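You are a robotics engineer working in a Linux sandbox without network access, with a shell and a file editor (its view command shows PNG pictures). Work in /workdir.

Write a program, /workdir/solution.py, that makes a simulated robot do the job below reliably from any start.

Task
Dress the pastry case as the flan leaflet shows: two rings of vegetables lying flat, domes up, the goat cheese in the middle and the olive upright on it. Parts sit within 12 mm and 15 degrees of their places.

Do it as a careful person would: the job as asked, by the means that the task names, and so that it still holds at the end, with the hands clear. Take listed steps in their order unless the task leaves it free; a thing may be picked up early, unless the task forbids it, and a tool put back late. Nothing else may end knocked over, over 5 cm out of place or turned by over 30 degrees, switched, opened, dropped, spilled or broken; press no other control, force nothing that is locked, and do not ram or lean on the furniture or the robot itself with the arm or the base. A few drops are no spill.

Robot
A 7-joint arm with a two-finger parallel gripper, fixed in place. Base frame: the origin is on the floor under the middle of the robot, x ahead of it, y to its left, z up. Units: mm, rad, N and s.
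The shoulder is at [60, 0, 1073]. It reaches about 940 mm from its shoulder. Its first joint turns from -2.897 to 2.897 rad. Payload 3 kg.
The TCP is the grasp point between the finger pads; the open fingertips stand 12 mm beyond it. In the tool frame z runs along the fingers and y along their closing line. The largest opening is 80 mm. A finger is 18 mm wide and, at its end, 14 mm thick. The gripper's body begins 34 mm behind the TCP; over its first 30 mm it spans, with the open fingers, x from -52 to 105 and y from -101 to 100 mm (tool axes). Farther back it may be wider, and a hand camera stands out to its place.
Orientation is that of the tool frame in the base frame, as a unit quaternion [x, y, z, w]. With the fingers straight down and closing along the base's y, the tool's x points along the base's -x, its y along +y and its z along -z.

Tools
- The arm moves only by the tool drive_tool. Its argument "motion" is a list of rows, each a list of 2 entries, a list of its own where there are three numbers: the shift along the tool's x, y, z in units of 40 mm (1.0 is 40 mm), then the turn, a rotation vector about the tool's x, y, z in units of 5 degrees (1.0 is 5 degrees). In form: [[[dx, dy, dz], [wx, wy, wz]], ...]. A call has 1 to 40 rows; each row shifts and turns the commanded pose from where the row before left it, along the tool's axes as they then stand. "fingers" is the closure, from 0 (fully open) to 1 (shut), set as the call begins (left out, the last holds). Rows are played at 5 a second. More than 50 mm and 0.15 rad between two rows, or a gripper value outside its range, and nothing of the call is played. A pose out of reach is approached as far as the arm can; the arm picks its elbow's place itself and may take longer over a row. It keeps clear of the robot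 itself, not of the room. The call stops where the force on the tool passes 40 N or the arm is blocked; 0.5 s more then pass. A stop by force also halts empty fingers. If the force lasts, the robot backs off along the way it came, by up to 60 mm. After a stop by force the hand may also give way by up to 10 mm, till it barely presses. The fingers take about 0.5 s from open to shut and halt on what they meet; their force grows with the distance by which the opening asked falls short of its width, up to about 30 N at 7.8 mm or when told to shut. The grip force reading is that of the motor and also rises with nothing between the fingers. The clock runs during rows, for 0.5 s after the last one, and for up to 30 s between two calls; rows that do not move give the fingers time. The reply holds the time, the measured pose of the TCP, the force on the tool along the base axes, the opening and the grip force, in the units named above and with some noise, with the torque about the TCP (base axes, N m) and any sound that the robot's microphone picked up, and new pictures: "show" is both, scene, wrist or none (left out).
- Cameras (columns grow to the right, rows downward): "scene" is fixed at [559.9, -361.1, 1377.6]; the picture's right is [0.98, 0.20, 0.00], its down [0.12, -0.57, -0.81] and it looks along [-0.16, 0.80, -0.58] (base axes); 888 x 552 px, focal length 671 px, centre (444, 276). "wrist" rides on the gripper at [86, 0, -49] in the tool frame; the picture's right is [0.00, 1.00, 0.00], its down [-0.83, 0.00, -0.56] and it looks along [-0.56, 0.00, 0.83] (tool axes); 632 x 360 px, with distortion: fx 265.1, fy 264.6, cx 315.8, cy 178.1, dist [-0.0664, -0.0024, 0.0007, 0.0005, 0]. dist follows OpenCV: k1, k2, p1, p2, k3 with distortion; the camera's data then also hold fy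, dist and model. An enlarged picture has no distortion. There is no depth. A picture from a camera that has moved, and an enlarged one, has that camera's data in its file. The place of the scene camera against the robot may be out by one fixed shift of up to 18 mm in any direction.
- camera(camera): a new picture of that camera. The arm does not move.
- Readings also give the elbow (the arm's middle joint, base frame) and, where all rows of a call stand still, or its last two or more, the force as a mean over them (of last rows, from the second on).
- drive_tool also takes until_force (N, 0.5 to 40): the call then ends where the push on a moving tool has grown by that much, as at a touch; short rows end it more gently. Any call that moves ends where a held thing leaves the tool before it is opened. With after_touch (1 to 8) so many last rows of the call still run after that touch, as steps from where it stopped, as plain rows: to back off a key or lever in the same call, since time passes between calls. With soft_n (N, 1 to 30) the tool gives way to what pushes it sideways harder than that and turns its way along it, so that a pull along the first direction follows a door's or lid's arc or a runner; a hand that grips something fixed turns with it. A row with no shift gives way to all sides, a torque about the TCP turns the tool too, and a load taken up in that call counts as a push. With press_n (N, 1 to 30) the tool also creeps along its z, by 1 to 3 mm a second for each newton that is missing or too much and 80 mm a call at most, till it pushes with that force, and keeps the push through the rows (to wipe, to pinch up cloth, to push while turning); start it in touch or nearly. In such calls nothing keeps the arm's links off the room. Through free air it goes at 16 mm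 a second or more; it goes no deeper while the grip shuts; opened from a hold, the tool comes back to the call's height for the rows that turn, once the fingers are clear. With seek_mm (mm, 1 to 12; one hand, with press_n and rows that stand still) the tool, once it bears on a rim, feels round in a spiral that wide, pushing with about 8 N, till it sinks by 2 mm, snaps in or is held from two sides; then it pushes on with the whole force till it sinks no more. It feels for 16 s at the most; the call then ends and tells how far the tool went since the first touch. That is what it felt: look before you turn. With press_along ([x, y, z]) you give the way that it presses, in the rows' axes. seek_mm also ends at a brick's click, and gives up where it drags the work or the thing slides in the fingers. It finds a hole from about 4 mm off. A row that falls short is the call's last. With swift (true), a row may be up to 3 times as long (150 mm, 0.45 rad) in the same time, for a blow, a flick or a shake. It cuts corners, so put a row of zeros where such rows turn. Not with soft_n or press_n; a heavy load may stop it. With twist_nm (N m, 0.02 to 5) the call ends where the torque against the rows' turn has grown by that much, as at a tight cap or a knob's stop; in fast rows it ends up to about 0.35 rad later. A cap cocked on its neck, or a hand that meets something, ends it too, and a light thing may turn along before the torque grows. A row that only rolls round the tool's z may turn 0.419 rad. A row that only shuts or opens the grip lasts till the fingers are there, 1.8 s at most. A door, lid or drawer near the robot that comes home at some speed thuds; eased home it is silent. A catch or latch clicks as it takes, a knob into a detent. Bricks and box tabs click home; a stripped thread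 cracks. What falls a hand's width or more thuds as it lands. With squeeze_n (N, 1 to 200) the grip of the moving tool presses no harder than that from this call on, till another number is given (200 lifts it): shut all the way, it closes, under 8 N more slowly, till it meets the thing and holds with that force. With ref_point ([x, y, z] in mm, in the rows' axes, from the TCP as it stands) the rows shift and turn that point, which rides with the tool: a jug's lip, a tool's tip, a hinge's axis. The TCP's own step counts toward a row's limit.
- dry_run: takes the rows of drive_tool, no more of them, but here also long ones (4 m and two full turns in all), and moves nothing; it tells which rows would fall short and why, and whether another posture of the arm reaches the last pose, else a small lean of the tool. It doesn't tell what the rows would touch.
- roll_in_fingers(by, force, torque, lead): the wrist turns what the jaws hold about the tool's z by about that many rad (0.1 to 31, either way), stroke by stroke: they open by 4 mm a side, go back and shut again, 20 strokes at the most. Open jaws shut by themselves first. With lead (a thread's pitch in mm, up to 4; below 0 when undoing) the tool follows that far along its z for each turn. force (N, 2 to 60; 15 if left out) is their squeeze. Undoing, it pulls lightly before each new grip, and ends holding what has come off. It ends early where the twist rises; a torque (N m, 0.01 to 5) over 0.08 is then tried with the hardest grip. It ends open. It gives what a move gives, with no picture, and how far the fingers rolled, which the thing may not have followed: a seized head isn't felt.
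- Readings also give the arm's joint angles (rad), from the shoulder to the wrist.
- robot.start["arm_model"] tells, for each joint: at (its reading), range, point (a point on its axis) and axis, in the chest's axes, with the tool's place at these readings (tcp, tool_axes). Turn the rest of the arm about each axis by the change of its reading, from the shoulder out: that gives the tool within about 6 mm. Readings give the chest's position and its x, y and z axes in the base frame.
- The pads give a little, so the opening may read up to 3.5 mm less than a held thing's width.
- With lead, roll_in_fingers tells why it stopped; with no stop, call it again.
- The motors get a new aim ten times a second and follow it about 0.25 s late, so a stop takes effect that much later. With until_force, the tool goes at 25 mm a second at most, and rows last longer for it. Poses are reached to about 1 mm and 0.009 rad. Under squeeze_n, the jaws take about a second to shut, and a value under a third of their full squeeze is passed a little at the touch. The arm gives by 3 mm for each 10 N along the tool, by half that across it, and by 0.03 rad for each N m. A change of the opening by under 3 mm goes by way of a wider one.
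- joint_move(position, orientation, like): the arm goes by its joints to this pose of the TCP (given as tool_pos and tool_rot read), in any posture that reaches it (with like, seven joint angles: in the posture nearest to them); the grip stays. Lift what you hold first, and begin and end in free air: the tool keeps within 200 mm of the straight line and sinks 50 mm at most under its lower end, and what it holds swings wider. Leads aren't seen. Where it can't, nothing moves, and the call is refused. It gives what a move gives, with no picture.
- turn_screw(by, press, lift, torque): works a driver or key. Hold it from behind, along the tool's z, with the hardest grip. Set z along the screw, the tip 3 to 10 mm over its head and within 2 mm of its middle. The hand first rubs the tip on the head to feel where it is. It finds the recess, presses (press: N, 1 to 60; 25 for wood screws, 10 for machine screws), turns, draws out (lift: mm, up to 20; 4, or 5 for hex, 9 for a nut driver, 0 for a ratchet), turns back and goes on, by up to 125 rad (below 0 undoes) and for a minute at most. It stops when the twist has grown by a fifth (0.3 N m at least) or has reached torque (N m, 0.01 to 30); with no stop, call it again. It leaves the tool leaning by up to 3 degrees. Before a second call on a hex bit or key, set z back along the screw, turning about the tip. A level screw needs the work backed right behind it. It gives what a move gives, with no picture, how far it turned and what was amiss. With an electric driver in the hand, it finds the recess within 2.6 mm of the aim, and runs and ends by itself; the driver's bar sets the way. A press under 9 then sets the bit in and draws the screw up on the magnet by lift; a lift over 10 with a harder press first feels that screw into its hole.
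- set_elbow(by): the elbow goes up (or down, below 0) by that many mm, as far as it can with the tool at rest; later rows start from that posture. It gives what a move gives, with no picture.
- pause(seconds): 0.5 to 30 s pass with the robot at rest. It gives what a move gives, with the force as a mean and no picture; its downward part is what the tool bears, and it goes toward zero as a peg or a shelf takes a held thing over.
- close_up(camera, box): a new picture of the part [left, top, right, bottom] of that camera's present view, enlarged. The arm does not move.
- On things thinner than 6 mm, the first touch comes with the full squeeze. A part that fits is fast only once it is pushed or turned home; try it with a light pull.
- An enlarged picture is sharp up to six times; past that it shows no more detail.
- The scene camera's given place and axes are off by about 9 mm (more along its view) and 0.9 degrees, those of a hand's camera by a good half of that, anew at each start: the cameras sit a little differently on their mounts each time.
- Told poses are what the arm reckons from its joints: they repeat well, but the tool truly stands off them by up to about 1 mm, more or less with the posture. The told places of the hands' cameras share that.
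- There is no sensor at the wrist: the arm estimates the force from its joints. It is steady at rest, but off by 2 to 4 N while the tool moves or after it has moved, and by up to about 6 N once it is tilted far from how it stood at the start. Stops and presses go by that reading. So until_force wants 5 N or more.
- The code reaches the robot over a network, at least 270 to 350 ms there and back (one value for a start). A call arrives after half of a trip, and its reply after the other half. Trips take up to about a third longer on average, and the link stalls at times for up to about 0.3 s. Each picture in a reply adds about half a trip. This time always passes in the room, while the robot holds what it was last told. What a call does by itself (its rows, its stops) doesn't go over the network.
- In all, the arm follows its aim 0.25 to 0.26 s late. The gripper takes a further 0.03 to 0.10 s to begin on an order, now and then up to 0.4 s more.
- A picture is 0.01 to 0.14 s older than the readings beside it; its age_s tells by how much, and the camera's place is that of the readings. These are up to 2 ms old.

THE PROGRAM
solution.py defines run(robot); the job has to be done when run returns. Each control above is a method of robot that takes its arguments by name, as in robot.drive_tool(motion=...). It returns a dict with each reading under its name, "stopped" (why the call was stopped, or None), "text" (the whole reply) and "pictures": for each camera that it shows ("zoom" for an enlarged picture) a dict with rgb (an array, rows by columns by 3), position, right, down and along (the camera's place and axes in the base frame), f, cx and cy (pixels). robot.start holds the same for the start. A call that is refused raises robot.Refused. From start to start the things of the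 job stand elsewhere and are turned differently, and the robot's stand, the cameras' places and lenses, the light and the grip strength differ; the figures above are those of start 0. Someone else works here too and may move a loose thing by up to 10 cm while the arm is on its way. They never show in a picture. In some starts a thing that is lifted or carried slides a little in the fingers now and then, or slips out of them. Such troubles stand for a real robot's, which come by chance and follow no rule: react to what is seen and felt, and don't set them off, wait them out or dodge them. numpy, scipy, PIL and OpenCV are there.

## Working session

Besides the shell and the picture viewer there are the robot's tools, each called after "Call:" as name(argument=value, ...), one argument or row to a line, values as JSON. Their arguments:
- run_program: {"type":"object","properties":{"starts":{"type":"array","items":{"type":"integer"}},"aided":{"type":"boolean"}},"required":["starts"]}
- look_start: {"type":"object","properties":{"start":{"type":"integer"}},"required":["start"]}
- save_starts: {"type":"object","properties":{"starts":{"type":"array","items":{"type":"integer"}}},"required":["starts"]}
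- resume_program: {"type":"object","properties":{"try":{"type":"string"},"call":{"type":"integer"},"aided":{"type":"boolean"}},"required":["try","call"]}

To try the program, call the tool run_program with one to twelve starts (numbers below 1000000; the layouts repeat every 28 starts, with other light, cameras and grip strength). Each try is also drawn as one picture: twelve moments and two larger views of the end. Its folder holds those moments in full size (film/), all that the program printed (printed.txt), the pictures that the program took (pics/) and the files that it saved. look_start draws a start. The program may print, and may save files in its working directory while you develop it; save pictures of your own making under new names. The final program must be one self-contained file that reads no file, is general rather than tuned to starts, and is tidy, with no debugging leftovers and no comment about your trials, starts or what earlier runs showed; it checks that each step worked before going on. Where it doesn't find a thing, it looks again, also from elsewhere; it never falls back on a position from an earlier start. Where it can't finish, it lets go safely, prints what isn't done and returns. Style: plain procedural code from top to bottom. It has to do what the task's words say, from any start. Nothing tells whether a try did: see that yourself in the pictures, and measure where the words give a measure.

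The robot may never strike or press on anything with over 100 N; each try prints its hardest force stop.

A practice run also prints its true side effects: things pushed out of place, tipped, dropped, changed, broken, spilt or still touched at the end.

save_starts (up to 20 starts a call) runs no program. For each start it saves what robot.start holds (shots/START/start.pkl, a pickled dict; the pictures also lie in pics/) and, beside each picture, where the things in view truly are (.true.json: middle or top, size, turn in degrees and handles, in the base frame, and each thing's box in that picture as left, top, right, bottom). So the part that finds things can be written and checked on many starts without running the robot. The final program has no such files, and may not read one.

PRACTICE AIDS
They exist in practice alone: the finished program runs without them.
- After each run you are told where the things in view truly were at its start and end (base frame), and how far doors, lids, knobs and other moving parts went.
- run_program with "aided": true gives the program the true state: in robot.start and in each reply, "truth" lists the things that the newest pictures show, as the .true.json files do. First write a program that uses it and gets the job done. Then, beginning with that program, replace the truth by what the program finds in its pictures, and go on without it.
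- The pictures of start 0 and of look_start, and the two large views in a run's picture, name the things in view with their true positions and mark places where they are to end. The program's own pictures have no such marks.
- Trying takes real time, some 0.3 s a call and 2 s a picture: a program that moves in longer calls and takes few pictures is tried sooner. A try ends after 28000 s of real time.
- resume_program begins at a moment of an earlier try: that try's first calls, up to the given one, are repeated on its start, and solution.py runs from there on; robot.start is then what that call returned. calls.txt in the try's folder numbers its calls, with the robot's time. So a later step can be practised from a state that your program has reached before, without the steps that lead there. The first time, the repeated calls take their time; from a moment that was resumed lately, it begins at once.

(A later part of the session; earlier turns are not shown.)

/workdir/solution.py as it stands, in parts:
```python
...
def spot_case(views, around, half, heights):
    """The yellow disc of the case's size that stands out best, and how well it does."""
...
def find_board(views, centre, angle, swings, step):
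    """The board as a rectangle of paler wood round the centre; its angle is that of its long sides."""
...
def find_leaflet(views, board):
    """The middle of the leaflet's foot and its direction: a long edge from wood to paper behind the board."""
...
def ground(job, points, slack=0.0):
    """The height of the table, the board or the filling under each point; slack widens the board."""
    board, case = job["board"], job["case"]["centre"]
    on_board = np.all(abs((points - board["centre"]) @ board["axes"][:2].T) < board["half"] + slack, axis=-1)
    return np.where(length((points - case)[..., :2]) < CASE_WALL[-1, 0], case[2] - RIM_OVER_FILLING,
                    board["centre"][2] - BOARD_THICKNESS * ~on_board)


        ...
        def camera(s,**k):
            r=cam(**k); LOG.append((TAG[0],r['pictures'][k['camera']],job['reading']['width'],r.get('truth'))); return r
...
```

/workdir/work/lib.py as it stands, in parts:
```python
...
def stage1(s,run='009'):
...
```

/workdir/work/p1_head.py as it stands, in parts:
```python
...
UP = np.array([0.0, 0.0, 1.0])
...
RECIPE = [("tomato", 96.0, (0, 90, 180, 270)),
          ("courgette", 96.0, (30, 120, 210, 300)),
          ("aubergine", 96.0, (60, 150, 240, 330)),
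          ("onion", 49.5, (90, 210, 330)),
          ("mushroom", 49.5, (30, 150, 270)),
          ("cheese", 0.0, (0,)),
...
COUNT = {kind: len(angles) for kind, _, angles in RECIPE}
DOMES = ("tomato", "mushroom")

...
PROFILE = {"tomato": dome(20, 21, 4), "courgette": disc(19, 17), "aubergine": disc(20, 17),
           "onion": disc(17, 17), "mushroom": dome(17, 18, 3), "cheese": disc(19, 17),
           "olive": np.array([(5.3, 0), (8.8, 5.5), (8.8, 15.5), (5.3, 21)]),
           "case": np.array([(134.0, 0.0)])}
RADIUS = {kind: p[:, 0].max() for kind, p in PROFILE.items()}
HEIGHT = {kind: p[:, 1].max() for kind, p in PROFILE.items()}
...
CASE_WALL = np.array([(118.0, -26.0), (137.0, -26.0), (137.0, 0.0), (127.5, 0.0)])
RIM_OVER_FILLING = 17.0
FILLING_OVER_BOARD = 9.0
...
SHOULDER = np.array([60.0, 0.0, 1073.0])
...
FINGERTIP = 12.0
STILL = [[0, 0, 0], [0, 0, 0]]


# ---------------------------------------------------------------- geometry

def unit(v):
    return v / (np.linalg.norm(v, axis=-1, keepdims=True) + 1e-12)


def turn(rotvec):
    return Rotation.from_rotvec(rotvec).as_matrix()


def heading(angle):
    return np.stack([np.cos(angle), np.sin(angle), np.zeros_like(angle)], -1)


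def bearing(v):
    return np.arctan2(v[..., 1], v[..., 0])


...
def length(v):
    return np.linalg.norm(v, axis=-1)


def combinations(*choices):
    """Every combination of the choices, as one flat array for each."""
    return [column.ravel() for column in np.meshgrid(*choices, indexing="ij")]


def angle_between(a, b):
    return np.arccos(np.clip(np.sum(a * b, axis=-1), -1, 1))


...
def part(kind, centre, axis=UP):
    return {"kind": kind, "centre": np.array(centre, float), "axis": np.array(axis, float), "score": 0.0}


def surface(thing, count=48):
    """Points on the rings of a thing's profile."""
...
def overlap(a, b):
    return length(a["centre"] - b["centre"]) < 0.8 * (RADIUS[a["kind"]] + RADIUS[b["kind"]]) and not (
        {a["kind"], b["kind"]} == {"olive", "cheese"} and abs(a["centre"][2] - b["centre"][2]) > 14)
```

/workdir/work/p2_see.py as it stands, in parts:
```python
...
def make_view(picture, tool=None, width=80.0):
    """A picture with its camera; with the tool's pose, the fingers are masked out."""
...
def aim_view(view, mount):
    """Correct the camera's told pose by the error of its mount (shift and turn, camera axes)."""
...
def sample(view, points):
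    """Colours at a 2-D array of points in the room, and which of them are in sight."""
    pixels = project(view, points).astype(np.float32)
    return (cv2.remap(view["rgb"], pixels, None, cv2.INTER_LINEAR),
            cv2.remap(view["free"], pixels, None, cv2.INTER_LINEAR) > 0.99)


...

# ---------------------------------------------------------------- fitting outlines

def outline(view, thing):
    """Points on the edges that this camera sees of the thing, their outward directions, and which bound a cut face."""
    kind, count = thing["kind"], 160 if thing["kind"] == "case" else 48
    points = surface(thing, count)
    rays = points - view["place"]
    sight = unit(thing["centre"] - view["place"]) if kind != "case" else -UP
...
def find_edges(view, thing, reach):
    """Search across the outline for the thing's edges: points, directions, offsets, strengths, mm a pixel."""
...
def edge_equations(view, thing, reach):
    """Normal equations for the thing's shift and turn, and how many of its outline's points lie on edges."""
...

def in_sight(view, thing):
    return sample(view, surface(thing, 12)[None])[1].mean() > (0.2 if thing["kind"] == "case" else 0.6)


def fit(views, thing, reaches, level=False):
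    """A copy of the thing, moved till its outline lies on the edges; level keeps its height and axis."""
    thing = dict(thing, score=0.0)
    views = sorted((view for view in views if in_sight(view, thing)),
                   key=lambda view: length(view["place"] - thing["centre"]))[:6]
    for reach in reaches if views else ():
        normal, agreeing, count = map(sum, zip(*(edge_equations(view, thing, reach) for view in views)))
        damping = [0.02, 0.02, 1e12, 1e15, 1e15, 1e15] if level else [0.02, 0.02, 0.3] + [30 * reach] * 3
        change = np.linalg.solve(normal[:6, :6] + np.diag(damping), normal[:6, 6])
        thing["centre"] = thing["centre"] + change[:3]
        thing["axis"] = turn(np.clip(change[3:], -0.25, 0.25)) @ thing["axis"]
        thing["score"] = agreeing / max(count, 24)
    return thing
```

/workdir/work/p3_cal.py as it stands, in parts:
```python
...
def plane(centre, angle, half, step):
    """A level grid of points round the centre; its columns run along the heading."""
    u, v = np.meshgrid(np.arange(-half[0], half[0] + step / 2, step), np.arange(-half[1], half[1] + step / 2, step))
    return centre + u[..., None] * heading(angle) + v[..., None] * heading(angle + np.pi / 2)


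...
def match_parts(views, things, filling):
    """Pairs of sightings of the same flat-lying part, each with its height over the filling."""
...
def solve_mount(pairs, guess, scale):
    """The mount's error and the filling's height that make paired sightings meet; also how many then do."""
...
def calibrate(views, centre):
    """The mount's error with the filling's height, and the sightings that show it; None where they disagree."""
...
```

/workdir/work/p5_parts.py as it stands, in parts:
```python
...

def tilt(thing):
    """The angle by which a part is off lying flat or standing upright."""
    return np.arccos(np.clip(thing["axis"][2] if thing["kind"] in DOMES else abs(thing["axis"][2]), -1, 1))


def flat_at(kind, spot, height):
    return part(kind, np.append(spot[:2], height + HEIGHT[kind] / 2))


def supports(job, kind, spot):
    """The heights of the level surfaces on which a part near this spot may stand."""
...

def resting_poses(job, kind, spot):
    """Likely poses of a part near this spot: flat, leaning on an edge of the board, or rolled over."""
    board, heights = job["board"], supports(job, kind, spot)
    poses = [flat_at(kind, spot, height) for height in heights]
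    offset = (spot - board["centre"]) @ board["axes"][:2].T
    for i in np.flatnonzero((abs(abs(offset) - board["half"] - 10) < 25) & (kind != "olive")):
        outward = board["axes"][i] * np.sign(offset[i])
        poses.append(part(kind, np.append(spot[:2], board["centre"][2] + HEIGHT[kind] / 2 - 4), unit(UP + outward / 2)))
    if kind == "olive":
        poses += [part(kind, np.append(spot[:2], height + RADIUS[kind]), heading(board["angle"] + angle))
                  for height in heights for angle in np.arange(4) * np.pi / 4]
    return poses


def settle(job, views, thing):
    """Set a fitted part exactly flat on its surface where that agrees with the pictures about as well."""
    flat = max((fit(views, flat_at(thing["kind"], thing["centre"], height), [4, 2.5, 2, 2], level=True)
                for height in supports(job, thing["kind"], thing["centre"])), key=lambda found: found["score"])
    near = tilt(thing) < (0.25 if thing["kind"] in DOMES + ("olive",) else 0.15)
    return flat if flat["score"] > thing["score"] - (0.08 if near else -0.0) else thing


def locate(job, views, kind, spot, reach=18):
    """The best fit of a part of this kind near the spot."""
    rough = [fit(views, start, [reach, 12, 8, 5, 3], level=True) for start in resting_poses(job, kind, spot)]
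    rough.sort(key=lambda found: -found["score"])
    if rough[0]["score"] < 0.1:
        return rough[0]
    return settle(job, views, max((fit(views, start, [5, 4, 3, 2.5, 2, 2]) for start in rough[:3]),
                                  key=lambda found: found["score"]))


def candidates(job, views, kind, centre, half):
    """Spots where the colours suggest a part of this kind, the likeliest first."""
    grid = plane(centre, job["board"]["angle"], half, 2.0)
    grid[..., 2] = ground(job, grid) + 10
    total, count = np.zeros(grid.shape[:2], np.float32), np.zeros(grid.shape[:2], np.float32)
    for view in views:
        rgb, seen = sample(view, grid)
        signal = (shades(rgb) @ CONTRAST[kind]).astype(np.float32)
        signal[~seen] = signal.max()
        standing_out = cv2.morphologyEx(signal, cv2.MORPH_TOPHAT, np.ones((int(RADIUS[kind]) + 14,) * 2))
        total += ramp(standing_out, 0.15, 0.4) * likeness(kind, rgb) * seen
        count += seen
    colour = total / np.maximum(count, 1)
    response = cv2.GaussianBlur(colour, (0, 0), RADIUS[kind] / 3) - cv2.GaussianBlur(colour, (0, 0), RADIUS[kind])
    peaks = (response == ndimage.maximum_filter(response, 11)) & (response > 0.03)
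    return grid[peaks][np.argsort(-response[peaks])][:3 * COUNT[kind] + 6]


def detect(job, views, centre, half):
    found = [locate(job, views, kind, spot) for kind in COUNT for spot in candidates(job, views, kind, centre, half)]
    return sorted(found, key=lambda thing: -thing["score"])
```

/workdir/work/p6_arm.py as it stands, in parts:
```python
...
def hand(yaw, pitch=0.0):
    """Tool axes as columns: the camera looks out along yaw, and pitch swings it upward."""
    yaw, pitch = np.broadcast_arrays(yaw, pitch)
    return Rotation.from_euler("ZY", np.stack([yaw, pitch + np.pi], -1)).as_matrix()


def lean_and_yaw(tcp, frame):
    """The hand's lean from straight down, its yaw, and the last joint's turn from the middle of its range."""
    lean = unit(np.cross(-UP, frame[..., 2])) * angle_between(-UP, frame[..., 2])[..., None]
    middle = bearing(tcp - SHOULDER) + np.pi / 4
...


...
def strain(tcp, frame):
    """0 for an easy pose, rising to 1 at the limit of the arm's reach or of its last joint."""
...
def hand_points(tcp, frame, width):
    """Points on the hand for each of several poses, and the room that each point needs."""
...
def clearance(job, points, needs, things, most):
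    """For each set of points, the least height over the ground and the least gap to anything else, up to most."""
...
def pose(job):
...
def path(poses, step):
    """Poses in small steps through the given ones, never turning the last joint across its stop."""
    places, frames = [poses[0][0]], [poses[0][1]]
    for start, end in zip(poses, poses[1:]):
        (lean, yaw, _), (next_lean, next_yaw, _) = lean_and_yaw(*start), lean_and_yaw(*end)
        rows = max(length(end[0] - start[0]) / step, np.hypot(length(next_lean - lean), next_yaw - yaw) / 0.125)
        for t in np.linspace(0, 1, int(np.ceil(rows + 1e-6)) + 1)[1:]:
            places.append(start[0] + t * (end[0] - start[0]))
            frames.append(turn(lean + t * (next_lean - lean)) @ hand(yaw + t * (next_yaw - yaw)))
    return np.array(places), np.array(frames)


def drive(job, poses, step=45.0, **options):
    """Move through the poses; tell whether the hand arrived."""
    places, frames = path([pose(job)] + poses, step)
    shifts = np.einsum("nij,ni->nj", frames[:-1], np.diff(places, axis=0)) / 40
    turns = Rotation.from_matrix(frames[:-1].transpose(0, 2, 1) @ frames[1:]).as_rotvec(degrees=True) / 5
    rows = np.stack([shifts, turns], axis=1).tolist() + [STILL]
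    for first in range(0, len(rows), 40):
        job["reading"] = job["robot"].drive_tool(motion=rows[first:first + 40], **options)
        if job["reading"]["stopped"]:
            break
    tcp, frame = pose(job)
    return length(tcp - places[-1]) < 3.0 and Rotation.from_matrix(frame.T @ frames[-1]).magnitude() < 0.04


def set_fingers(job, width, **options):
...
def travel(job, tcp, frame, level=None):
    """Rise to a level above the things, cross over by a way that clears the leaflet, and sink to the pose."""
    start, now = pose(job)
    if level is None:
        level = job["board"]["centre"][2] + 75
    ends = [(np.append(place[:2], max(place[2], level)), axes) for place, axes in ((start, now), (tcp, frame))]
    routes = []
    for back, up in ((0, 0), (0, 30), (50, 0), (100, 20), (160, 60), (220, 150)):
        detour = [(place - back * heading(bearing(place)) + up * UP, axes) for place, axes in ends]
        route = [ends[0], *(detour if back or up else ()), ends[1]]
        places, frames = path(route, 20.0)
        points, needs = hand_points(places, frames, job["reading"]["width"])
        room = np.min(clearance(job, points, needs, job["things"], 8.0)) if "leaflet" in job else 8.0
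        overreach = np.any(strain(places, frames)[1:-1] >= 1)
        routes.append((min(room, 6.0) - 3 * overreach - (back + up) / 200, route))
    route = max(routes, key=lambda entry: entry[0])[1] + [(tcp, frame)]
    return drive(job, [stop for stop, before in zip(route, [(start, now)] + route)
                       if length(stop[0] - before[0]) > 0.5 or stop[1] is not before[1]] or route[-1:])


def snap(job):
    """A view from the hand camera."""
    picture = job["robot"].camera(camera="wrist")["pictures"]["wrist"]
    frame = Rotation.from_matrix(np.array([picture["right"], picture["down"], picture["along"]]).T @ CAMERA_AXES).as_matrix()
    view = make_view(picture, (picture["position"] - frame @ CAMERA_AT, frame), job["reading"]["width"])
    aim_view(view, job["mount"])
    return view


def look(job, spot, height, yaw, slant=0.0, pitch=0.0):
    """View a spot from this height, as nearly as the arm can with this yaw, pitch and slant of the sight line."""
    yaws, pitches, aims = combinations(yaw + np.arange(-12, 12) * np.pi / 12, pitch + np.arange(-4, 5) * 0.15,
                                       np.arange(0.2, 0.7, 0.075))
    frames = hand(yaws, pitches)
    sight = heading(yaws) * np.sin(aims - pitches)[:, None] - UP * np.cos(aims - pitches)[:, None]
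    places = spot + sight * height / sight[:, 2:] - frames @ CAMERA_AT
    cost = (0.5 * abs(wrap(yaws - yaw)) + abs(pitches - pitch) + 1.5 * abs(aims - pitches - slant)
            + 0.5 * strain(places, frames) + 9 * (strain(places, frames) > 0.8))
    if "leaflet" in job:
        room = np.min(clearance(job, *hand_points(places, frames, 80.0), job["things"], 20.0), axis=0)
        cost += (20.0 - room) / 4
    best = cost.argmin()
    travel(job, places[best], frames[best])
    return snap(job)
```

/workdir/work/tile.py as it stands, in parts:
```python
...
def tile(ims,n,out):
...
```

View /workdir/work/t.png

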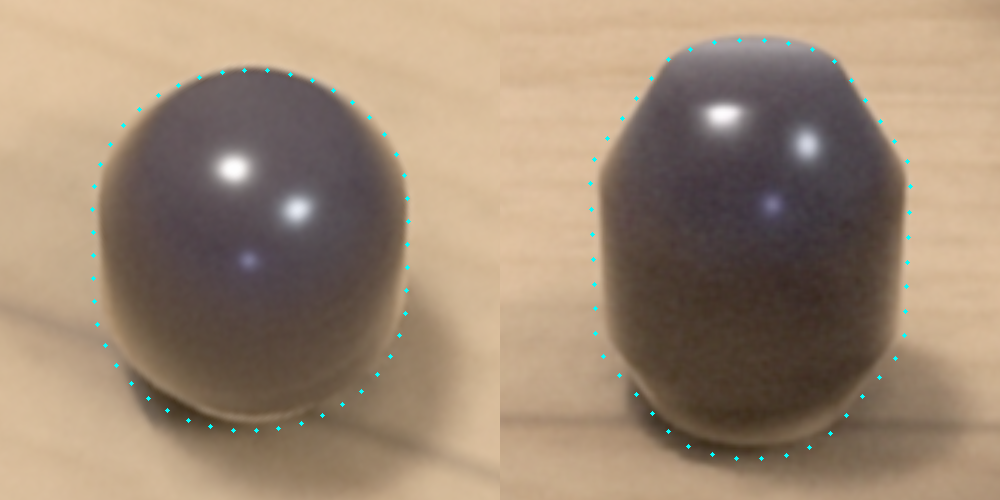

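```bash
cd /workdir/work; python - <<'E'
s=open('p1_head.py').read()
s=s.replace("[(5.3, 0), (8.8, 5.5), (8.8, 15.5), (5.3, 21)]","[(5.0, 0), (8.5, 5), (8.5, 15), (5.0, 20)]")
s=s.replace('''STILL = [[0, 0, 0], [0, 0, 0]]
''','''STILL = [[0, 0, 0], [0, 0, 0]]
SQUEEZE = 4.0
TOUCH = 7.0
''')
s=s.replace('''DOMES = (''','''# The inner ring is laid a little wide, so that the fingers can bring the cheese in.
FINGER_ROOM = {"onion": 2.5, "mushroom": 2.5}
DOMES = (''')
s=s.replace('''"axis": np.array(axis, float), "score": 0.0}''','''"axis": np.array(axis, float), "score": 0.0}''')
open('p1_head.py','w').write(s)

s=open('p2_see.py').read()
a=s.index('def in_sight')
s=s[:a]+'''def in_sight(view, thing):
    return sample(view, surface(thing, 24)[None])[1].mean() > (0.06 if thing["kind"] == "case" else view["enough"])


def fit(views, thing, reaches, freedom):
    """A copy of the thing, moved till its outline lies on the edges; freedom lists the shifts and turns allowed."""
    thing = dict(thing, score=0.0)
    views = sorted((view for view in views if in_sight(view, thing)),
                   key=lambda view: length(view["place"] - thing["centre"]))[:6]
    for reach in reaches if views else ():
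        normal, agreeing, count = map(sum, zip(*(edge_equations(view, thing, reach) for view in views)))
        change = np.linalg.solve(freedom @ normal[:6, :6] @ freedom.T + np.eye(len(freedom)),
                                 freedom @ normal[:6, 6]) @ freedom
        thing["centre"] = thing["centre"] + change[:3]
        thing["axis"] = turn(np.clip(change[3:], -0.25, 0.25)) @ thing["axis"]
        thing["score"] = agreeing / max(count, 24)
    return thing
'''
s=s.replace('view["enough"]','0.45')
s=s.replace('''# ---------------------------------------------------------------- fitting outlines

''','''# ---------------------------------------------------------------- fitting outlines

FREE = np.diag([7.0, 7.0, 2.0, 0.11, 0.11, 0.11])
LEVEL = FREE[:2]


''')
open('p2_see.py','w').write(s)
s=open('p3_cal.py').read().replace('level=True','LEVEL'); open('p3_cal.py','w').write(s)

s=open('p5_parts.py').read()
a=s.index('def resting_poses'); b=s.index('def candidates')
s=s[:a]+'''def resting_poses(job, kind, spot):
    """The usual poses of a part near this spot: flat, or leaning on an edge of the board."""
    board = job["board"]
    poses = [flat_at(kind, spot, height) for height in supports(job, kind, spot)]
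    offset = (spot - board["centre"]) @ board["axes"][:2].T
    for i in np.flatnonzero(abs(abs(offset) - board["half"] - 10) < 25):
        outward = board["axes"][i] * np.sign(offset[i])
        poses.append(part(kind, np.append(spot[:2], board["centre"][2] + HEIGHT[kind] / 2 - 4), unit(UP + outward / 2)))
    return poses


def fallen_poses(job, kind, spot):
    """The poses of a part near this spot that has rolled over or lies propped on something."""
    heights = supports(job, kind, spot)
    ways = heading(job["board"]["angle"] + np.arange(6) * np.pi / 3)
    if kind in DOMES:
        poses = [dict(flat_at(kind, spot, height), axis=-UP) for height in heights]
    else:
        poses = [part(kind, np.append(spot[:2], height + RADIUS[kind]), way)
                 for height in heights for way in heading(job["board"]["angle"] + np.arange(6) * np.pi / 6)]
    if kind != "olive":
        poses += [part(kind, np.append(spot[:2], heights[-1] + 19), unit(UP + 0.8 * way)) for way in ways]
    return poses


def best_fit(views, poses, reach):
    """The best of the fits that start from these poses."""
    rough = sorted((fit(views, start, [reach, (reach + 6) / 2, 6, 4, 3], LEVEL) for start in poses),
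                   key=lambda found: -found["score"])
    if rough[0]["score"] < 0.1:
        return rough[0]
    return max((fit(views, start, [6, 4, 3, 2.5, 2, 2], FREE) for start in rough[:3]), key=lambda found: found["score"])


def settle(job, views, thing):
    """Set a fitted part exactly flat on its surface where that agrees with the pictures about as well."""
    flat = max((fit(views, flat_at(thing["kind"], thing["centre"], height), [4, 2.5, 2, 2], LEVEL)
                for height in supports(job, thing["kind"], thing["centre"])), key=lambda found: found["score"])
    allowance = 0.02 if tilt(thing) > 0.3 else 0.08
    return flat if flat["score"] > thing["score"] - allowance else thing


def locate(job, views, kind, spot, known=()):
    """The best fit of a part of this kind near the spot."""
    found = best_fit(views, resting_poses(job, kind, spot) + list(known), 8 if known else 18)
    if 0.25 < found["score"] < SURE[kind] or (kind == "olive" and found["score"] > 0.25):
        fallen = best_fit(views, fallen_poses(job, kind, found["centre"]), 8)
        if fallen["score"] > found["score"] + 0.02:
            found = fallen
    return settle(job, views, found) if found["score"] > 0.25 else found


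'''+s[b:]
a=s.index('def detect')
s=s[:a]+'''def take_stock(job, views, centre, half):
    """Replace what is known of the parts in a region by what these views show."""
    def inside(thing):
        return np.all(abs((thing["centre"] - centre) @ job["board"]["axes"][:2].T) < half)

    shown = [thing for thing in job["things"] if inside(thing) and any(in_sight(view, thing) for view in views)]
    found = [locate(job, views, thing["kind"], thing["centre"], [thing]) for thing in shown]
    kept = without(job["things"], *shown)
    sure = kept + [thing for thing in found if thing["score"] > SURE[thing["kind"]] - 0.1]
    for kind in COUNT:
        for spot in candidates(job, views, kind, centre, np.add(half, 20)):
            if not any(length((thing["centre"] - spot)[:2]) < RADIUS[thing["kind"]] + 5
                       and (thing["kind"], kind) != ("cheese", "olive") for thing in sure):
                found.append(locate(job, views, kind, spot))
    for thing in sorted(found, key=lambda thing: -thing["score"]):
        missing = sum(other["kind"] == thing["kind"] for other in kept) < COUNT[thing["kind"]]
        if (thing["score"] > SURE[thing["kind"]] - (0.25 if missing else 0.0)
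                and not any(overlap(thing, other) for other in kept)):
            kept.append(thing)
    job["things"] = kept


def without(things, *others):
    return [thing for thing in things if not any(thing is other for other in others)]


def nearest(job, kind, spot, within):
    """The known part of this kind that is nearest to the spot, if there is one within that distance."""
    near = [thing for thing in job["things"] if thing["kind"] == kind and length(thing["centre"] - spot) < within]
    return min(near, key=lambda thing: length(thing["centre"] - spot), default=None)
'''
s=s.replace('''def tilt(thing)''','''# The share of its outline that a well-seen part shows.
SURE = {"tomato": 0.72, "courgette": 0.72, "aubergine": 0.66, "onion": 0.66, "mushroom": 0.75, "cheese": 0.6,
        "olive": 0.65}


def tilt(thing)''')
open('p5_parts.py','w').write(s)

s=open('p6_arm.py').read()
s=s.replace('''    aim_view(view, job["mount"])
    return view''','''    aim_view(view, job["mount"])
    if "leaflet" in job:
        view["job"] = job
    return view''')
s=s.replace('''    route = max(routes, key=lambda entry: entry[0])[1] + [(tcp, frame)]
    return drive(job, [stop for stop, before in zip(route, [(start, now)] + route)
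                       if length(stop[0] - before[0]) > 0.5 or stop[1] is not before[1]] or route[-1:])
''','''        if routes[-1][0] >= 6.0:
            break
    return drive(job, max(routes, key=lambda entry: entry[0])[1] + [(tcp, frame)])
''')
s=s.replace("int(np.ceil(rows + 1e-6)) + 1","int(np.ceil(rows - 1e-6)) + 1")
s=s.replace('''    places, frames = path([pose(job)] + poses, step)
''','''    places, frames = path([pose(job)] + poses, step)
    if len(places) == 1:
        return True
''')
s=s.replace('''        room = np.min(clearance(job, points, needs, job["things"], 8.0)) if "leaflet" in job else 8.0
''','''        room = np.min(clearance(job, points, needs, job["things"], 8.0))
''')
s=s.replace('''    if "leaflet" in job:
        room = np.min(clearance(job, *hand_points(places, frames, 80.0), job["things"], 20.0), axis=0)
        cost += (20.0 - room) / 4
    best = cost.argmin()
''','''    room = np.min(clearance(job, *hand_points(places, frames, 80.0), job["things"], 20.0), axis=0)
    best = np.argmin(cost - room / 4)
''')
s=s.replace('''    tcp, frame = pose(job)
    return length(tcp - places[-1])''','''    tcp, frame = pose(job)
    note("drive", len(rows), tcp - places[-1], job["reading"]["stopped"]) if job["reading"]["stopped"] or length(tcp - places[-1]) > 2 else 0  #D
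    return length(tcp - places[-1])''')
open('p6_arm.py','w').write(s)
E
cat > p7_plan.py <<'E'


# ---------------------------------------------------------------- choosing how to grip and how to set down

def yaw_change(job, places, frames):
    return abs(lean_and_yaw(places, frames)[1] - lean_and_yaw(*pose(job))[1])


def grips(thing):
    """Ways to take a part between the pads: tool axes, the point on the pads' middle line, its width there, a cost."""
    kind, axis = thing["kind"], thing["axis"]
    lying = kind not in DOMES and tilt(thing) > 1.0
    frames, pads, spans, costs = [], [], [], []
    for top in (axis, -axis) if lying else (axis * np.sign(axis[2]),):
        spins, pitches = combinations(bearing(top) + np.radians(np.arange(0, 360, 180 if lying else 7.5)),
                                      np.radians(np.arange(-60, 61, 2.5) if lying else np.arange(-48, 49, 8)))
        height = 8.0 if kind in DOMES else HEIGHT[kind] / 2 if lying else 11.5
        frames.append(turn(unit(np.cross(UP, top)) * angle_between(UP, top)) @ hand(spins, pitches))
        pads.append(np.tile(thing["centre"] + top * (height - HEIGHT[kind] / 2), (len(spins), 1)))
        spans.append(np.full(len(spins), 2 * RADIUS[kind]))
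        costs.append(abs(pitches) * np.where(pitches < 0, 11.0, 8.0))
    if lying:
        yaws, pitches = combinations(bearing(axis) + np.array([-0.5, 0.5]) * np.pi, np.radians(np.arange(-40, 41, 10)))
        frames.append(hand(yaws, pitches))
        pads.append(np.tile(thing["centre"], (len(yaws), 1)))
        spans.append(np.full(len(yaws), HEIGHT[kind]))
        costs.append(14.0 + 5 * abs(pitches))
    return map(np.concatenate, (frames, pads, spans, costs))


def plan_grip(job, thing, like=None):
    """The best pose and opening for taking the part, or None; like is a pose to keep near to."""
    frames, pads, spans, costs = grips(thing)
    index, depths, gaps = combinations(np.arange(len(frames)), (2.0, 3.5, 5.0), (6.0, 3.5, 1.8))
    depths = depths + (0.0 if thing["kind"] in DOMES else 1.0)
    frames, spans, costs = frames[index], spans[index], costs[index]
    places = pads[index] - (FINGERTIP - depths)[:, None] * frames[..., 2]
    effort = strain(places, frames)
    costs += 3 * effort + 4 * abs(frames[:, 2, 1]) - 0.8 * gaps + 0.3 * yaw_change(job, places, frames)
    costs += 0.5 * abs(depths - (5.0 if thing["kind"] in DOMES else 6.0 if thing["kind"] == "olive" else 3.0))
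    for place, frame, penalty in job["failed"] + ([(*like, -1.5)] if like else []):
        costs += penalty * (length(places - place) < 25) * (np.einsum("nij,ij->n", frames, frame) > 2.9)
    able = np.flatnonzero((effort < 1) & (frames[:, 2, 2] < -0.5))
    if not len(able):
        return None
    places, frames, spans, gaps, costs = (column[able] for column in (places, frames, spans, gaps, costs))
    over, gap = clearance(job, *hand_points(places, frames, spans + 2 * gaps), without(job["things"], thing), 6.0)
    costs += 3 * np.maximum(2.8 - over, 0) + 1.2 * (6.0 - gap) + 3 * np.maximum(2.0 - gap, 0)
    costs[(over < 1.2) | (gap < -1.0)] = np.inf
    best = costs.argmin()
    if np.isinf(costs[best]):
        return None
    note("grip", show(thing), "cost %.1f over %.1f gap %.1f open %.1f" % (costs[best], over[best], gap[best], gaps[best]), show_pose(places[best], frames[best]))  #D
    return {"pose": (places[best], frames[best]), "span": spans[best], "width": spans[best] + 2 * gaps[best]}


def plan_release(job, held, spot, leeway, slant):
    """The best pose for setting the held part down on the spot, within leeway of it and slant of flat."""
    kind, axis = held["kind"], held["axis"] * -np.sign(held["axis"][2] + 1e-9)
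    flat = 0.0 if abs(axis[1]) > 0.7 else np.arctan2(axis[0], -axis[2])
    eased = np.unique(np.minimum(np.radians(np.arange(0, slant + 1, 3)), abs(flat)))
    steps = np.arange(-3, 4) * leeway / 3 if leeway else [0.0]
    yaws, slants, along, aside = combinations(np.radians(np.arange(0, 360, 5)), eased, steps, steps)
    frames = hand(yaws, flat - np.sign(flat) * slants)
    upness = abs((frames @ axis)[:, 2:])
    sag = np.max(PROFILE[kind][:, 0] * np.sqrt(1 - np.minimum(upness, 1) ** 2)
                 - (PROFILE[kind][:, 1] - HEIGHT[kind] / 2) * upness, axis=1)
    centres = spot + np.c_[along, aside, sag + 0.6]
    places = centres - frames @ held["centre"]
    effort, miss = strain(places, frames), np.hypot(along, aside)
    able = np.flatnonzero((effort < 1) & (miss <= 1.05 * leeway))
    if not len(able):
        return None
    places, frames, centres, slants, effort, miss = (c[able] for c in (places, frames, centres, slants, effort, miss))
    width = max(job["reading"]["width"] + 3.6, held["span"] + (8.0 if kind == "olive" else 2.4))
    beside = [thing for thing in job["things"] if thing["centre"][2] > spot[2] - 5]
    over, gap = clearance(job, *hand_points(places, frames, width), beside, 5.0)
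    rim = centres[:, None] + RADIUS[kind] * heading(np.arange(24) * np.pi / 12) - (HEIGHT[kind] / 2 - 2) * UP
    room = clearance(job, rim, 0.0, beside, 3.0)[1]
    lift = np.maximum(2.0 - over, 0)
    costs = (0.3 * miss + 0.03 * miss ** 2 - 1.0 * gap - 1.5 * np.minimum(gap, 2.5) - 1.2 * room + 14 * slants
             + 1.5 * lift + 2 * effort + 0.25 * yaw_change(job, places, frames))
    best = costs.argmin()
    note("release", "cost %.1f gap %.1f room %.1f miss %.1f lift %.1f flat %.0f slant %.0f" % (costs[best], gap[best], room[best], miss[best], lift[best], np.degrees(flat), np.degrees(slants[best])), show_pose(places[best], frames[best]))  #D
    return {"pose": (places[best] + lift[best] * UP, frames[best]), "width": width, "cost": costs[best],
            "gap": min(gap[best], room[best]), "lift": lift[best], "foot": centres[best] * [1, 1, 0] + spot[2] * UP}


def plan_parking(job, held):
    """Where to lay the held part on the board so that it can be gripped afresh."""
    board = job["board"]
    spots = plane(board["centre"], board["angle"], board["half"] - 50, 20.0).reshape(-1, 3)
    room = np.min([length((spots - job["case"]["centre"])[:, :2]) - 137]
                  + [length((spots - thing["centre"])[:, :2]) - 20 for thing in job["things"]], axis=0)
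    merit = (np.minimum(room, 130 if held["kind"] == "olive" else 70) - 0.05 * length(spots - pose(job)[0])
             - 0.4 * np.maximum(abs(length(spots[:, :2] - SHOULDER[:2]) - 560) - 90, 0))
    plans = [plan_release(job, held, spot, 0.0, 18 if held["kind"] == "olive" else 36)
             for spot in spots[np.argsort(-merit)[:16:3]]]
    return min(filter(None, plans), key=lambda plan: round(plan["cost"]), default=None)
E
cat > p8_main.py <<'E'


# ---------------------------------------------------------------- getting to know the table

def rough_case(job):
    """Find the case roughly with the scene camera, or else by sweeping the hand camera round."""
    heights = np.arange(600, 920, 20)
    best = spot_case([make_view(job["robot"].start["pictures"]["scene"])], np.zeros(3), 1100, heights)
    tcp, frame = pose(job)
    level = max(tcp[2], SHOULDER[2] + 30)
    drive(job, [(np.append(tcp[:2], level), frame)], fingers=0.0)
    for angle in bearing(tcp) + np.array([0.0, 0.6, -0.6, 1.2, -1.2]):
        if best[0] > 0.75:
            break
        drive(job, [(heading(angle) * 480 + level * UP, hand(angle, 0.2))])
        views = [snap(job), make_view(job["robot"].camera(camera="scene")["pictures"]["scene"])]
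        best = max([best] + [spot_case([view], np.zeros(3), 1100, heights) for view in views], key=lambda b: b[0])
    return best[1] if best[0] > 0.45 else None


def overview(job, centre, swing):
    """Four views of the table from well above everything on it."""
    out = bearing(centre) + swing
    views = []
    for along, back, yaw, pitch in ((0, -80, 0.0, 0.3), (-170, -80, 0.15, 0.25), (0, 40, 0.0, 0.0), (170, -80, -0.15, 0.25)):
        frame = hand(out + yaw, pitch)
        tcp = centre + back * heading(out) + along * heading(out - np.pi / 2) + 330 * UP
        while strain(tcp, frame) > 0.5 and length(tcp[:2]) > 300:
            tcp -= 10 * heading(bearing(tcp))
        drive(job, [(tcp, frame)])
        views.append(snap(job))
    return views


def map_table(job, views, filling):
    """Settle the case, the board and the leaflet; tell whether all three were seen."""
    job["case"] = fit(views, part("case", filling + RIM_OVER_FILLING * UP), [25, 12, 6, 4], LEVEL)
    centre = job["case"]["centre"] - (RIM_OVER_FILLING + FILLING_OVER_BOARD) * UP
    board = find_board(views, centre, bearing(centre) - np.pi / 2, np.radians(np.arange(-45, 46)), 4.0)
    job["board"] = find_board(views, board["centre"], board["angle"], np.radians(np.arange(-1.5, 1.6, 0.25)), 1.5)
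    job["leaflet"] = find_leaflet(views, job["board"])
    note("table", show(job["case"]), job["board"]["centre"], job["board"]["half"] * 2, "%.2f %.3f leaflet %.2f" % (np.degrees(job["board"]["angle"]), job["board"]["score"], job["leaflet"]["score"]))  #D
    return job["board"]["score"] > 0.012 and job["leaflet"]["score"] > 0.3


def facing(job):
    """The direction in which someone at the table faces it."""
    return job["board"]["angle"] + np.pi / 2


def survey(job, swing=0.0):
    """Views that cover the board and the table round it."""
    board = job["board"]
    return [look(job, board["centre"] + np.array([along, back, 0]) @ board["axes"], 260, facing(job) + yaw + swing, 0.3, 0.1)
            for along, back, yaw in ((-350, -100, 1.4), (-330, 110, 0.4), (-110, 170, 0.0), (110, 170, 0.0), (350, 110, -0.4),
                                     (370, -100, -1.2), (220, -170, 0.0), (0, -170, 0.0), (-220, -170, 0.0))]


def take_full_stock(job, views):
    board = job["board"]
    take_stock(job, views, board["centre"] + 35 * board["axes"][1], board["half"] + [110, 80])
    note("stock", *map(show, sorted(job["things"], key=lambda t: t["kind"])))  #D


def get_bearings(job):
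    """Find the case, the board and the leaflet, calibrate the hand camera and list the parts."""
    for swing in (0.0, 0.3, -0.3):
        centre = rough_case(job)
        if centre is None:
            return False
        high = overview(job, centre, swing)
        centre = spot_case(high, centre, 250, centre[2] + np.arange(-90, 60, 8))[1]
        if centre is None or not map_table(job, high, centre - 20 * UP):
            continue
        for retry in (0.0, 0.2):
            filling = job["case"]["centre"] - RIM_OVER_FILLING * UP
            close = [look(job, filling, height, facing(job) + yaw + retry, slant, pitch) for height, yaw, slant, pitch in
                     ((300, 0.0, 0.0, 0.3), (140, -1.4, 0.5, 0.0), (170, -0.5, -0.2, 0.45), (230, 0.4, 0.65, -0.2), (140, 1.6, 0.5, 0.0))]
            calibration = calibrate(close, filling)
            if calibration:
                break
            find_case(job)
        else:
            continue
        solution, pairs = calibration
        set_mount(job, high + close, solution)
        views = survey(job)
        take_full_stock(job, views)
        flat = [thing for thing in job["things"] if tilt(thing) < 0.01]
        solution = solve_mount(pairs + match_parts(high + close + views, flat, solution[6]), solution, 1.0)[0]
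        set_mount(job, high + close + views, solution)
        take_full_stock(job, views)
        check_case(job)
        return True
    return False


def set_mount(job, views, solution):
    """Adopt a solution for the camera's mount and the filling's height."""
    job["mount"] = solution[:6]
    note("mount", solution[:3], solution[3:6] * 1000, solution[6:])  #D
    for view in views:
        aim_view(view, job["mount"])
    map_table(job, views, np.append(job["case"]["centre"][:2], solution[6]))


def find_case(job):
    """Look down on the case and follow it if it has moved; return the last view."""
    for height, swing in ((250, 0.0), (330, 0.5), (330, -0.8)):
        case = job["case"]
        view = look(job, case["centre"] - RIM_OVER_FILLING * UP, height, lean_and_yaw(*pose(job))[1] + swing, 0.17, 0.3)
        found = fit([view], case, [8, 5, 4], LEVEL)
        if found["score"] < 0.5:
            spot = spot_case([view], case["centre"], 320, case["centre"][2:])[1]
            found = fit([view], case if spot is None else part("case", spot), [25, 12, 6, 4], LEVEL)
        shift = found["centre"] - case["centre"]
        note("case", show(found), shift)  #D
        if found["score"] > 0.35:
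            job["case"] = dict(found, centre=case["centre"] + shift * (0.3 if length(shift) < 3 else 1.0))
            if length(shift) < 10:
                break
            for thing in job["things"]:
                if length(thing["centre"] - case["centre"]) < CASE_WALL[0, 0]:
                    thing["centre"] = thing["centre"] + shift
    return view


def check_case(job, views=()):
    """Look at the case and at what lies in it; small differences from what is known are averaged."""
    views = [find_case(job), *views]
    before = list(job["things"])
    take_stock(job, views, job["case"]["centre"], (135, 135))
    for thing in without(job["things"], *before):
        for old in before:
            if length(thing["centre"] - old["centre"]) < 3 and max(tilt(thing), tilt(old)) < 0.01:
                thing["centre"] = 0.7 * old["centre"] + 0.3 * thing["centre"]
    note("in case", *[show(t) for t in without(job["things"], *before) if t["score"] < SURE[t["kind"]] - 0.1 or tilt(t) > 0.01], len(job["things"]))  #D


def search_round(job, spot):
    """Look about a spot from three sides for parts that have moved."""
    spot = np.append(spot[:2], ground(job, spot))
    check_case(job)
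    take_stock(job, [look(job, spot, 240, facing(job) + yaw, 0.3, 0.15) for yaw in (-1.0, 0.3, 1.6)], spot, (160, 160))
    note("searched", spot, *[show(t) for t in job["things"] if length(t["centre"] - spot) < 200], len(job["things"]))  #D


# ---------------------------------------------------------------- moving one part

def case_unmoved(job, views):
    """Whether the rim, as far as these views show it, is where it is thought to be."""
    found = fit(views, job["case"], [4], LEVEL)
    return found["score"] > 0.3 or sum(len(find_edges(view, job["case"], 4)[0]) for view in views) < 14


def holding(job, held):
    return held["span"] * 0.7 < job["reading"]["width"] < held["span"] + 5


def carry_level(job, held):
    """The height of the TCP at which the held part just clears the case and what lies in it."""
    return job["case"]["centre"][2] + 11 + abs(held["centre"][2]) + 0.5 * HEIGHT[held["kind"]] + (
        0.5 * RADIUS[held["kind"]] * max(abs(held["axis"][0]), length(pose(job)[1][:2, 2])))


def measure_held(job, view, held):
    """How the part sits between the pads, in the tool's frame, as the hand camera shows it."""
    tcp, frame = view["tool"]
    freedom = np.array([[*3 * frame[:, 0], 0, 0, 0], [*3 * frame[:, 2], 0, 0, 0], [0, 0, 0, *0.12 * frame[:, 1]]])
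    expected = dict(held, centre=tcp + frame @ held["centre"], axis=frame @ held["axis"])
    agreement = fit([view], expected, [2], freedom)["score"]
    starts = [dict(expected, axis=turn(angle * frame[:, 1]) @ expected["axis"]) for angle in (0.0, -0.35, 0.35)]
    found = max((fit([view], start, [8, 5, 4, 3, 2, 2], freedom) for start in starts), key=lambda f: f["score"])
    seen = dict(found, centre=(found["centre"] - tcp) @ frame, axis=found["axis"] @ frame)
    note("held %.2f -> %.2f" % (agreement, found["score"]), held["centre"], seen["centre"] - held["centre"], "turn %.0f" % np.degrees(np.cross(held["axis"], seen["axis"])[1]), "width", job["reading"]["width"])  #D
    return seen if found["score"] > max(agreement + 0.12, 0.35) else held


def approach(job, thing):
    """Look at the part from two sides and hover over it; the part as now seen and the grip for it, or None."""
    kind, spot = thing["kind"], thing["centre"]
    grip = plan_grip(job, thing)
    yaw = lean_and_yaw(*grip["pose"])[1] if grip else facing(job)
    side = yaw - np.sign(yaw - bearing(spot) - np.pi / 4) * 1.2
    views = [look(job, spot, 150, side + swing, slant, 0.1) for swing, slant in ((0.0, 0.45), (0.6, 0.1))[:1 + (kind == "olive")]]
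    for _ in range(4):
        if not case_unmoved(job, views[-1:]):
            check_case(job)
            return None
        take_stock(job, views, spot, (75, 75))
        thing = nearest(job, kind, spot, 25)
        if thing is None:
            search_round(job, spot)
            return None
        hover = grip and grip.get("hover")
        grip = plan_grip(job, thing, grip and grip["pose"])
        if grip is None:
            return None
        tcp, frame = grip["pose"]
        if hover and length(tcp + 55 * UP - hover[0]) < 12 and np.sum(frame * hover[1]) > 2.9:
            return thing, grip
        grip["hover"] = (tcp + 55 * UP, frame)
        if not travel(job, *grip["hover"]):
            job["failed"].append((tcp, frame, 10.0))
        views.append(snap(job))
    return None


def pick_up(job, thing, grip):
    """Grip the part and lift it; how it sits in the hand, or None if it is not there."""
    tcp, frame = grip["pose"]
    set_fingers(job, grip["width"])
    arrived = (drive(job, [(tcp - 16 * frame[:, 2] + 14 * UP, frame)], 20.0)
               and drive(job, [(tcp - 16 * frame[:, 2], frame), (tcp, frame)], 5.0, until_force=TOUCH))
    now, axes = pose(job)
    held = dict(thing, centre=(thing["centre"] - now) @ axes * [1, 0, 1], axis=thing["axis"] @ axes, span=grip["span"])
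    held["axis"] = unit(held["axis"] * ([0, 1, 0] if abs(held["axis"][1]) > 0.7 else [1, 0, 1]))
    if arrived:
        set_fingers(job, 0.0, squeeze_n=SQUEEZE)
        note("shut", job["reading"]["width"], job["reading"]["grip_force"], job["reading"]["force"])  #D
    if not (arrived and holding(job, held)):
        job["failed"].append((tcp, frame, 4.0))
        withdraw(job, grip["width"])
        return None
    job["things"] = without(job["things"], thing)
    drive(job, [(np.append(now[:2], max(carry_level(job, held), now[2] + 25)), axes)], 14.0)
    return measure_held(job, snap(job), held) if holding(job, held) else None


def withdraw(job, width):
    """Open the fingers this far, lift them clear and open them fully."""
    set_fingers(job, width)
    tcp, frame = pose(job)
    drive(job, [(tcp + 12 * UP, frame), (tcp + 42 * UP, frame)], 10.0)
    set_fingers(job, 80.0)


def set_down(job, held, choose):
    """Carry the held part to where choose plans it and let go; tell whether it got there in the hand."""
    plan = choose(held)
    for _ in range(4):
        if plan is None:
            break
        tcp, frame = plan["pose"]
        level = max(carry_level(job, held), tcp[2] + 12)
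        arrived = travel(job, np.append(tcp[:2], level), frame, level)
        if not holding(job, held):
            return False
        view = snap(job)
        seen = measure_held(job, view, held)
        if not case_unmoved(job, [view]):
            check_case(job)
        elif seen is held and arrived:
            break
        held, plan = seen, choose(seen)
    if not holding(job, held):
        return False
    if plan is None:
        tcp, frame = pose(job)
        plan = {"pose": (np.append(tcp[:2], ground(job, tcp) + 20), frame), "width": held["span"] + 4, "foot": None}
    drive(job, [plan["pose"]], 5.0, until_force=TOUCH)
    note("down", pose(job)[0] - plan["pose"][0], job["reading"]["force"], job["reading"]["width"])  #D
    if not holding(job, held):
        return False
    if plan["foot"] is not None:
        job["things"].append(flat_at(held["kind"], plan["foot"], plan["foot"][2]))
    withdraw(job, plan["width"])
    return True


# ---------------------------------------------------------------- the recipe

def places(job):
    """Every place in the leaflet's order: the kind, the spot under it, and the spot to aim for."""
    filling = job["case"]["centre"] - RIM_OVER_FILLING * UP
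    result = []
    for kind, radius, angles in RECIPE:
        foot = filling + (HEIGHT["cheese"] * UP if kind == "olive" else 0.0)
        for way in heading(job["board"]["angle"] + np.radians(angles)):
            result.append((kind, foot + radius * way, foot + (radius + FINGER_ROOM.get(kind, 0.0)) * way))
    return result


def occupant(job, kind, foot):
    """The part that sits properly at this place, if there is one."""
    thing = nearest(job, kind, foot + HEIGHT[kind] / 2 * UP, 9.5)
    return thing if thing and tilt(thing) < 0.17 else None


def fill_place(job, index, tries):
    """One attempt at bringing a part to the place with this number."""
    kind, _, aim = places(job)[index]
    settled = [occupant(job, *place[:2]) for place in places(job)]
    spare = [thing for thing in without(job["things"], *settled) if thing["kind"] == kind]
    if not spare or tries % 4 == 3:
        set_fingers(job, 80.0)
        check_case(job)
        take_full_stock(job, survey(job, 0.5 * (tries % 3 - 1)))
        return
    thing = min(spare, key=lambda thing: length(thing["centre"] - aim) * (length(thing["centre"] - aim) > 60) + 150 * sum(
        length(thing["centre"] - place) < 30 for place, _, _ in job["failed"]))
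    chosen = approach(job, thing)
    if chosen is None:
        job["failed"].append((thing["centre"], np.eye(3), 0.0))
        return

    def choose(held):
        plan = plan_release(job, held, places(job)[index][2], 0.0 if kind == "olive" else 6.0, 9)
        square = abs(held["axis"][0]) < 0.12
        if plan and abs(held["axis"][1]) < 0.7 and plan["lift"] < 4 and plan["gap"] > (-1.5 if square else 2.0) and (
                kind != "olive" or abs(held["axis"][0]) < 0.4):
            return plan
        return plan_parking(job, held)

    held = pick_up(job, *chosen)
    if held and set_down(job, held, choose):
        if length((pose(job)[0] - job["case"]["centre"])[:2]) < CASE_WALL[-1, 0]:
            check_case(job)
    else:
        spot = pose(job)[0]
        note("LOST OR MISSED", spot, job["reading"]["width"])  #D
        travel(job, spot + 30 * UP, pose(job)[1])
        set_fingers(job, 80.0)
        search_round(job, spot)


def dress(job):
    """Fill the places in order till a close look finds them all filled; return the numbers of those that are not."""
    tries = np.zeros(sum(COUNT.values()), int)
    checked = False
    while True:
        empty = [i for i, (kind, foot, _) in enumerate(places(job)) if occupant(job, kind, foot) is None]
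        todo = [i for i in empty if tries[i] < 12]
        if todo:
            note("=== place", todo[0], places(job)[todo[0]][0], "try", tries[todo[0]], "clock", job["reading"]["clock"])  #D
            fill_place(job, todo[0], tries[todo[0]])
            tries[todo[0]] += 1
        elif checked:
            return empty
        else:
            check_case(job, [look(job, job["case"]["centre"], 160, facing(job) + yaw, 0.55) for yaw in (-1.0, 1.2)])
            note("final", *["%s %.1f" % (show(occupant(job, k, f)), length((occupant(job, k, f)["centre"] - f)[:2])) for k, f, _ in places(job) if occupant(job, k, f)])  #D
        checked = not todo


def run(robot):
    job = {"robot": robot, "reading": robot.start, "mount": np.zeros(6), "things": [], "failed": []}
    if not get_bearings(job):
        print("Not done: the case, the board or the leaflet could not be made out; nothing was touched.")
        return
    empty = dress(job)
    centre = job["case"]["centre"]
    travel(job, centre - 180 * heading(facing(job)) + 260 * UP, hand(facing(job)))
    if empty:
        print("Not done: no part sits properly at the place of:", ", ".join(places(job)[i][0] for i in empty))
    else:
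        print("The flan is dressed.")
E
cat > x_debug.py <<'E'


import pickle, time, traceback
np.set_printoptions(precision=1, suppress=True, linewidth=250)
_S = {"out": None, "n": 0, "log": []}
def show(t): return "%s(%.0f,%.0f,%.1f|%d|%.2f)" % (t["kind"][:3], *t["centre"], np.degrees(tilt(t)), t["score"])
def show_pose(p, f):
    l, y, t = lean_and_yaw(p, f)
    return "yaw %.0f lean %.0f strain %.1f" % (np.degrees(y), np.degrees(length(l)), strain(p, f))
def note(*x): print("[%d]" % _S["n"], *x, file=_S["out"], flush=True)
_run = run
class _Robot:
    def __init__(s, r): s.r = r; s.start = r.start; s.Refused = r.Refused
    def __getattr__(s, name):
        def call(**k):
            r = getattr(s.r, name)(**k); _S["n"] += 1
            _S["log"].append((name, k, dict(r, pictures={c: dict(p, rgb=None) for c, p in r.get("pictures", {}).items()})))
            return r
        return call
def run(robot):
    _S["out"] = open("out.txt", "w"); t0 = time.process_time()
    try: _run(_Robot(robot))
    finally:
        note("cpu", time.process_time() - t0)
        pickle.dump((robot.start, _S["log"]), open("log.pkl", "wb"))
E
cat > build.sh <<'E'
#!/bin/bash
cd /workdir/work
if [ "$1" = final ]; then cat p[0-9]_*.py | grep -v '#D$' > ../solution.py; else cat p[0-9]_*.py x_debug.py > ../solution.py; fi
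python -c "import ast;ast.parse(open('/workdir/solution.py').read())"; wc -l ../solution.py
E
chmod +x build.sh; ./build.sh
cat >> lib.py <<'E'
def note(*x):
    if VERBOSE: print(*x)
VERBOSE=False
def show(t): return "%s(%.0f,%.0f,%.1f|%d|%.2f)" % (t["kind"][:3], *t["centre"], np.degrees(tilt(t)), t["score"])
def show_pose(p, f):
    l, y, t = lean_and_yaw(p, f)
    return "yaw %.0f lean %.0f strain %.1f" % (np.degrees(y), np.degrees(length(l)), strain(p, f))
E
cat > e14.py <<'E'
import lib,time
from lib import *
for s in map(int,sys.argv[1:]):
    job,vs,T=stage1(s); t0=time.time(); job['failed']=[]; job['reading']=dict(tool_pos=[400,400,1000],tool_rot=Rotation.from_matrix(hand(.8)).as_quat(),width=80)
    take_full_stock(job,[v for v in vs if v['tag']=='survey']); print(s,len(job['things']),time.time()-t0)
    lib.VERBOSE=True; t0=time.time()
    for t in job['things']:
        if tilt(t)>0.01 or length(t['centre'][:2])>780 or t['kind']=='olive':
            if plan_grip(job,t) is None: print('NONE',show(t))
    print(time.time()-t0); lib.VERBOSE=False
E
python e14.py 6 0
```

```text
1281 ../solution.py
6 20 15.16167402267456
grip mus(279,733,770.7|0|0.94) cost -4.5 over 3.0 gap 6.0 open 6.0 yaw 45 lean 0 strain 0.1
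grip cou(512,732,758.2|0|0.92) cost 2.2 over 6.5 gap 6.0 open 6.0 yaw 232 lean 24 strain 0.9
grip tom(449,676,772.2|0|0.91) cost -3.2 over 3.0 gap 6.0 open 6.0 yaw 45 lean 0 strain 0.5
grip cou(384,727,770.2|0|0.90) cost -2.7 over 7.8 gap 6.0 open 6.0 yaw 60 lean 8 strain 0.2
grip oli(483,220,758.4|89|0.89) cost 5.2 over 3.2 gap 6.0 open 6.0 yaw 32 lean 31 strain 0.0
grip tom(232,483,768.4|26|0.86) cost -4.3 over 3.0 gap 6.0 open 6.0 yaw 35 lean 26 strain 0.0
grip aub(738,496,758.2|0|0.83) cost 0.3 over 3.1 gap 6.0 open 6.0 yaw 202 lean 24 strain 0.3
grip aub(433,277,764.8|23|0.82) cost -4.8 over 12.9 gap 6.0 open 6.0 yaw 45 lean 23 strain 0.0
grip aub(668,551,764.8|18|0.82) cost 2.1 over 12.0 gap 6.0 open 6.0 yaw 216 lean 14 strain 0.5
grip oni(816,397,765.4|24|0.76) cost 5.3 over 5.4 gap 6.0 open 6.0 yaw 209 lean 27 strain 0.6
grip che(785,195,770.2|0|0.54) cost -4.8 over 8.5 gap 6.0 open 6.0 yaw 45 lean 0 strain 0.0
4.087528705596924
0 20 11.29733920097351
grip cou(313,728,772.0|0|0.90) cost -4.1 over 8.5 gap 6.0 open 6.0 yaw 45 lean 0 strain 0.2
grip aub(745,418,760.0|0|0.89) cost -1.9 over 7.8 gap 6.0 open 6.0 yaw 38 lean 8 strain 0.4
grip cou(186,459,767.1|29|0.87) cost -4.8 over 8.9 gap 6.0 open 6.0 yaw 44 lean 30 strain 0.0
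grip tom(438,720,762.0|0|0.86) cost -0.7 over 3.1 gap 6.0 open 6.0 yaw 53 lean 16 strain 0.1
grip oni(537,104,764.7|31|0.81) cost -4.8 over 10.3 gap 6.0 open 6.0 yaw 43 lean 32 strain 0.0
grip oli(575,344,773.5|0|0.80) cost -4.8 over 5.5 gap 6.0 open 6.0 yaw 45 lean 0 strain 0.0
grip che(814,322,768.7|32|0.65) cost 5.0 over 7.7 gap 6.0 open 6.0 yaw 206 lean 15 strain 0.8
3.7116200923919678
```

```bash
cd /workdir/work; wc -l p[0-9]_*.py
```

```text
  140 p1_head.py
  202 p2_see.py
   85 p3_cal.py
   91 p4_room.py
  127 p5_parts.py
  155 p6_arm.py
   99 p7_plan.py
  357 p8_main.py
 1256 total
```

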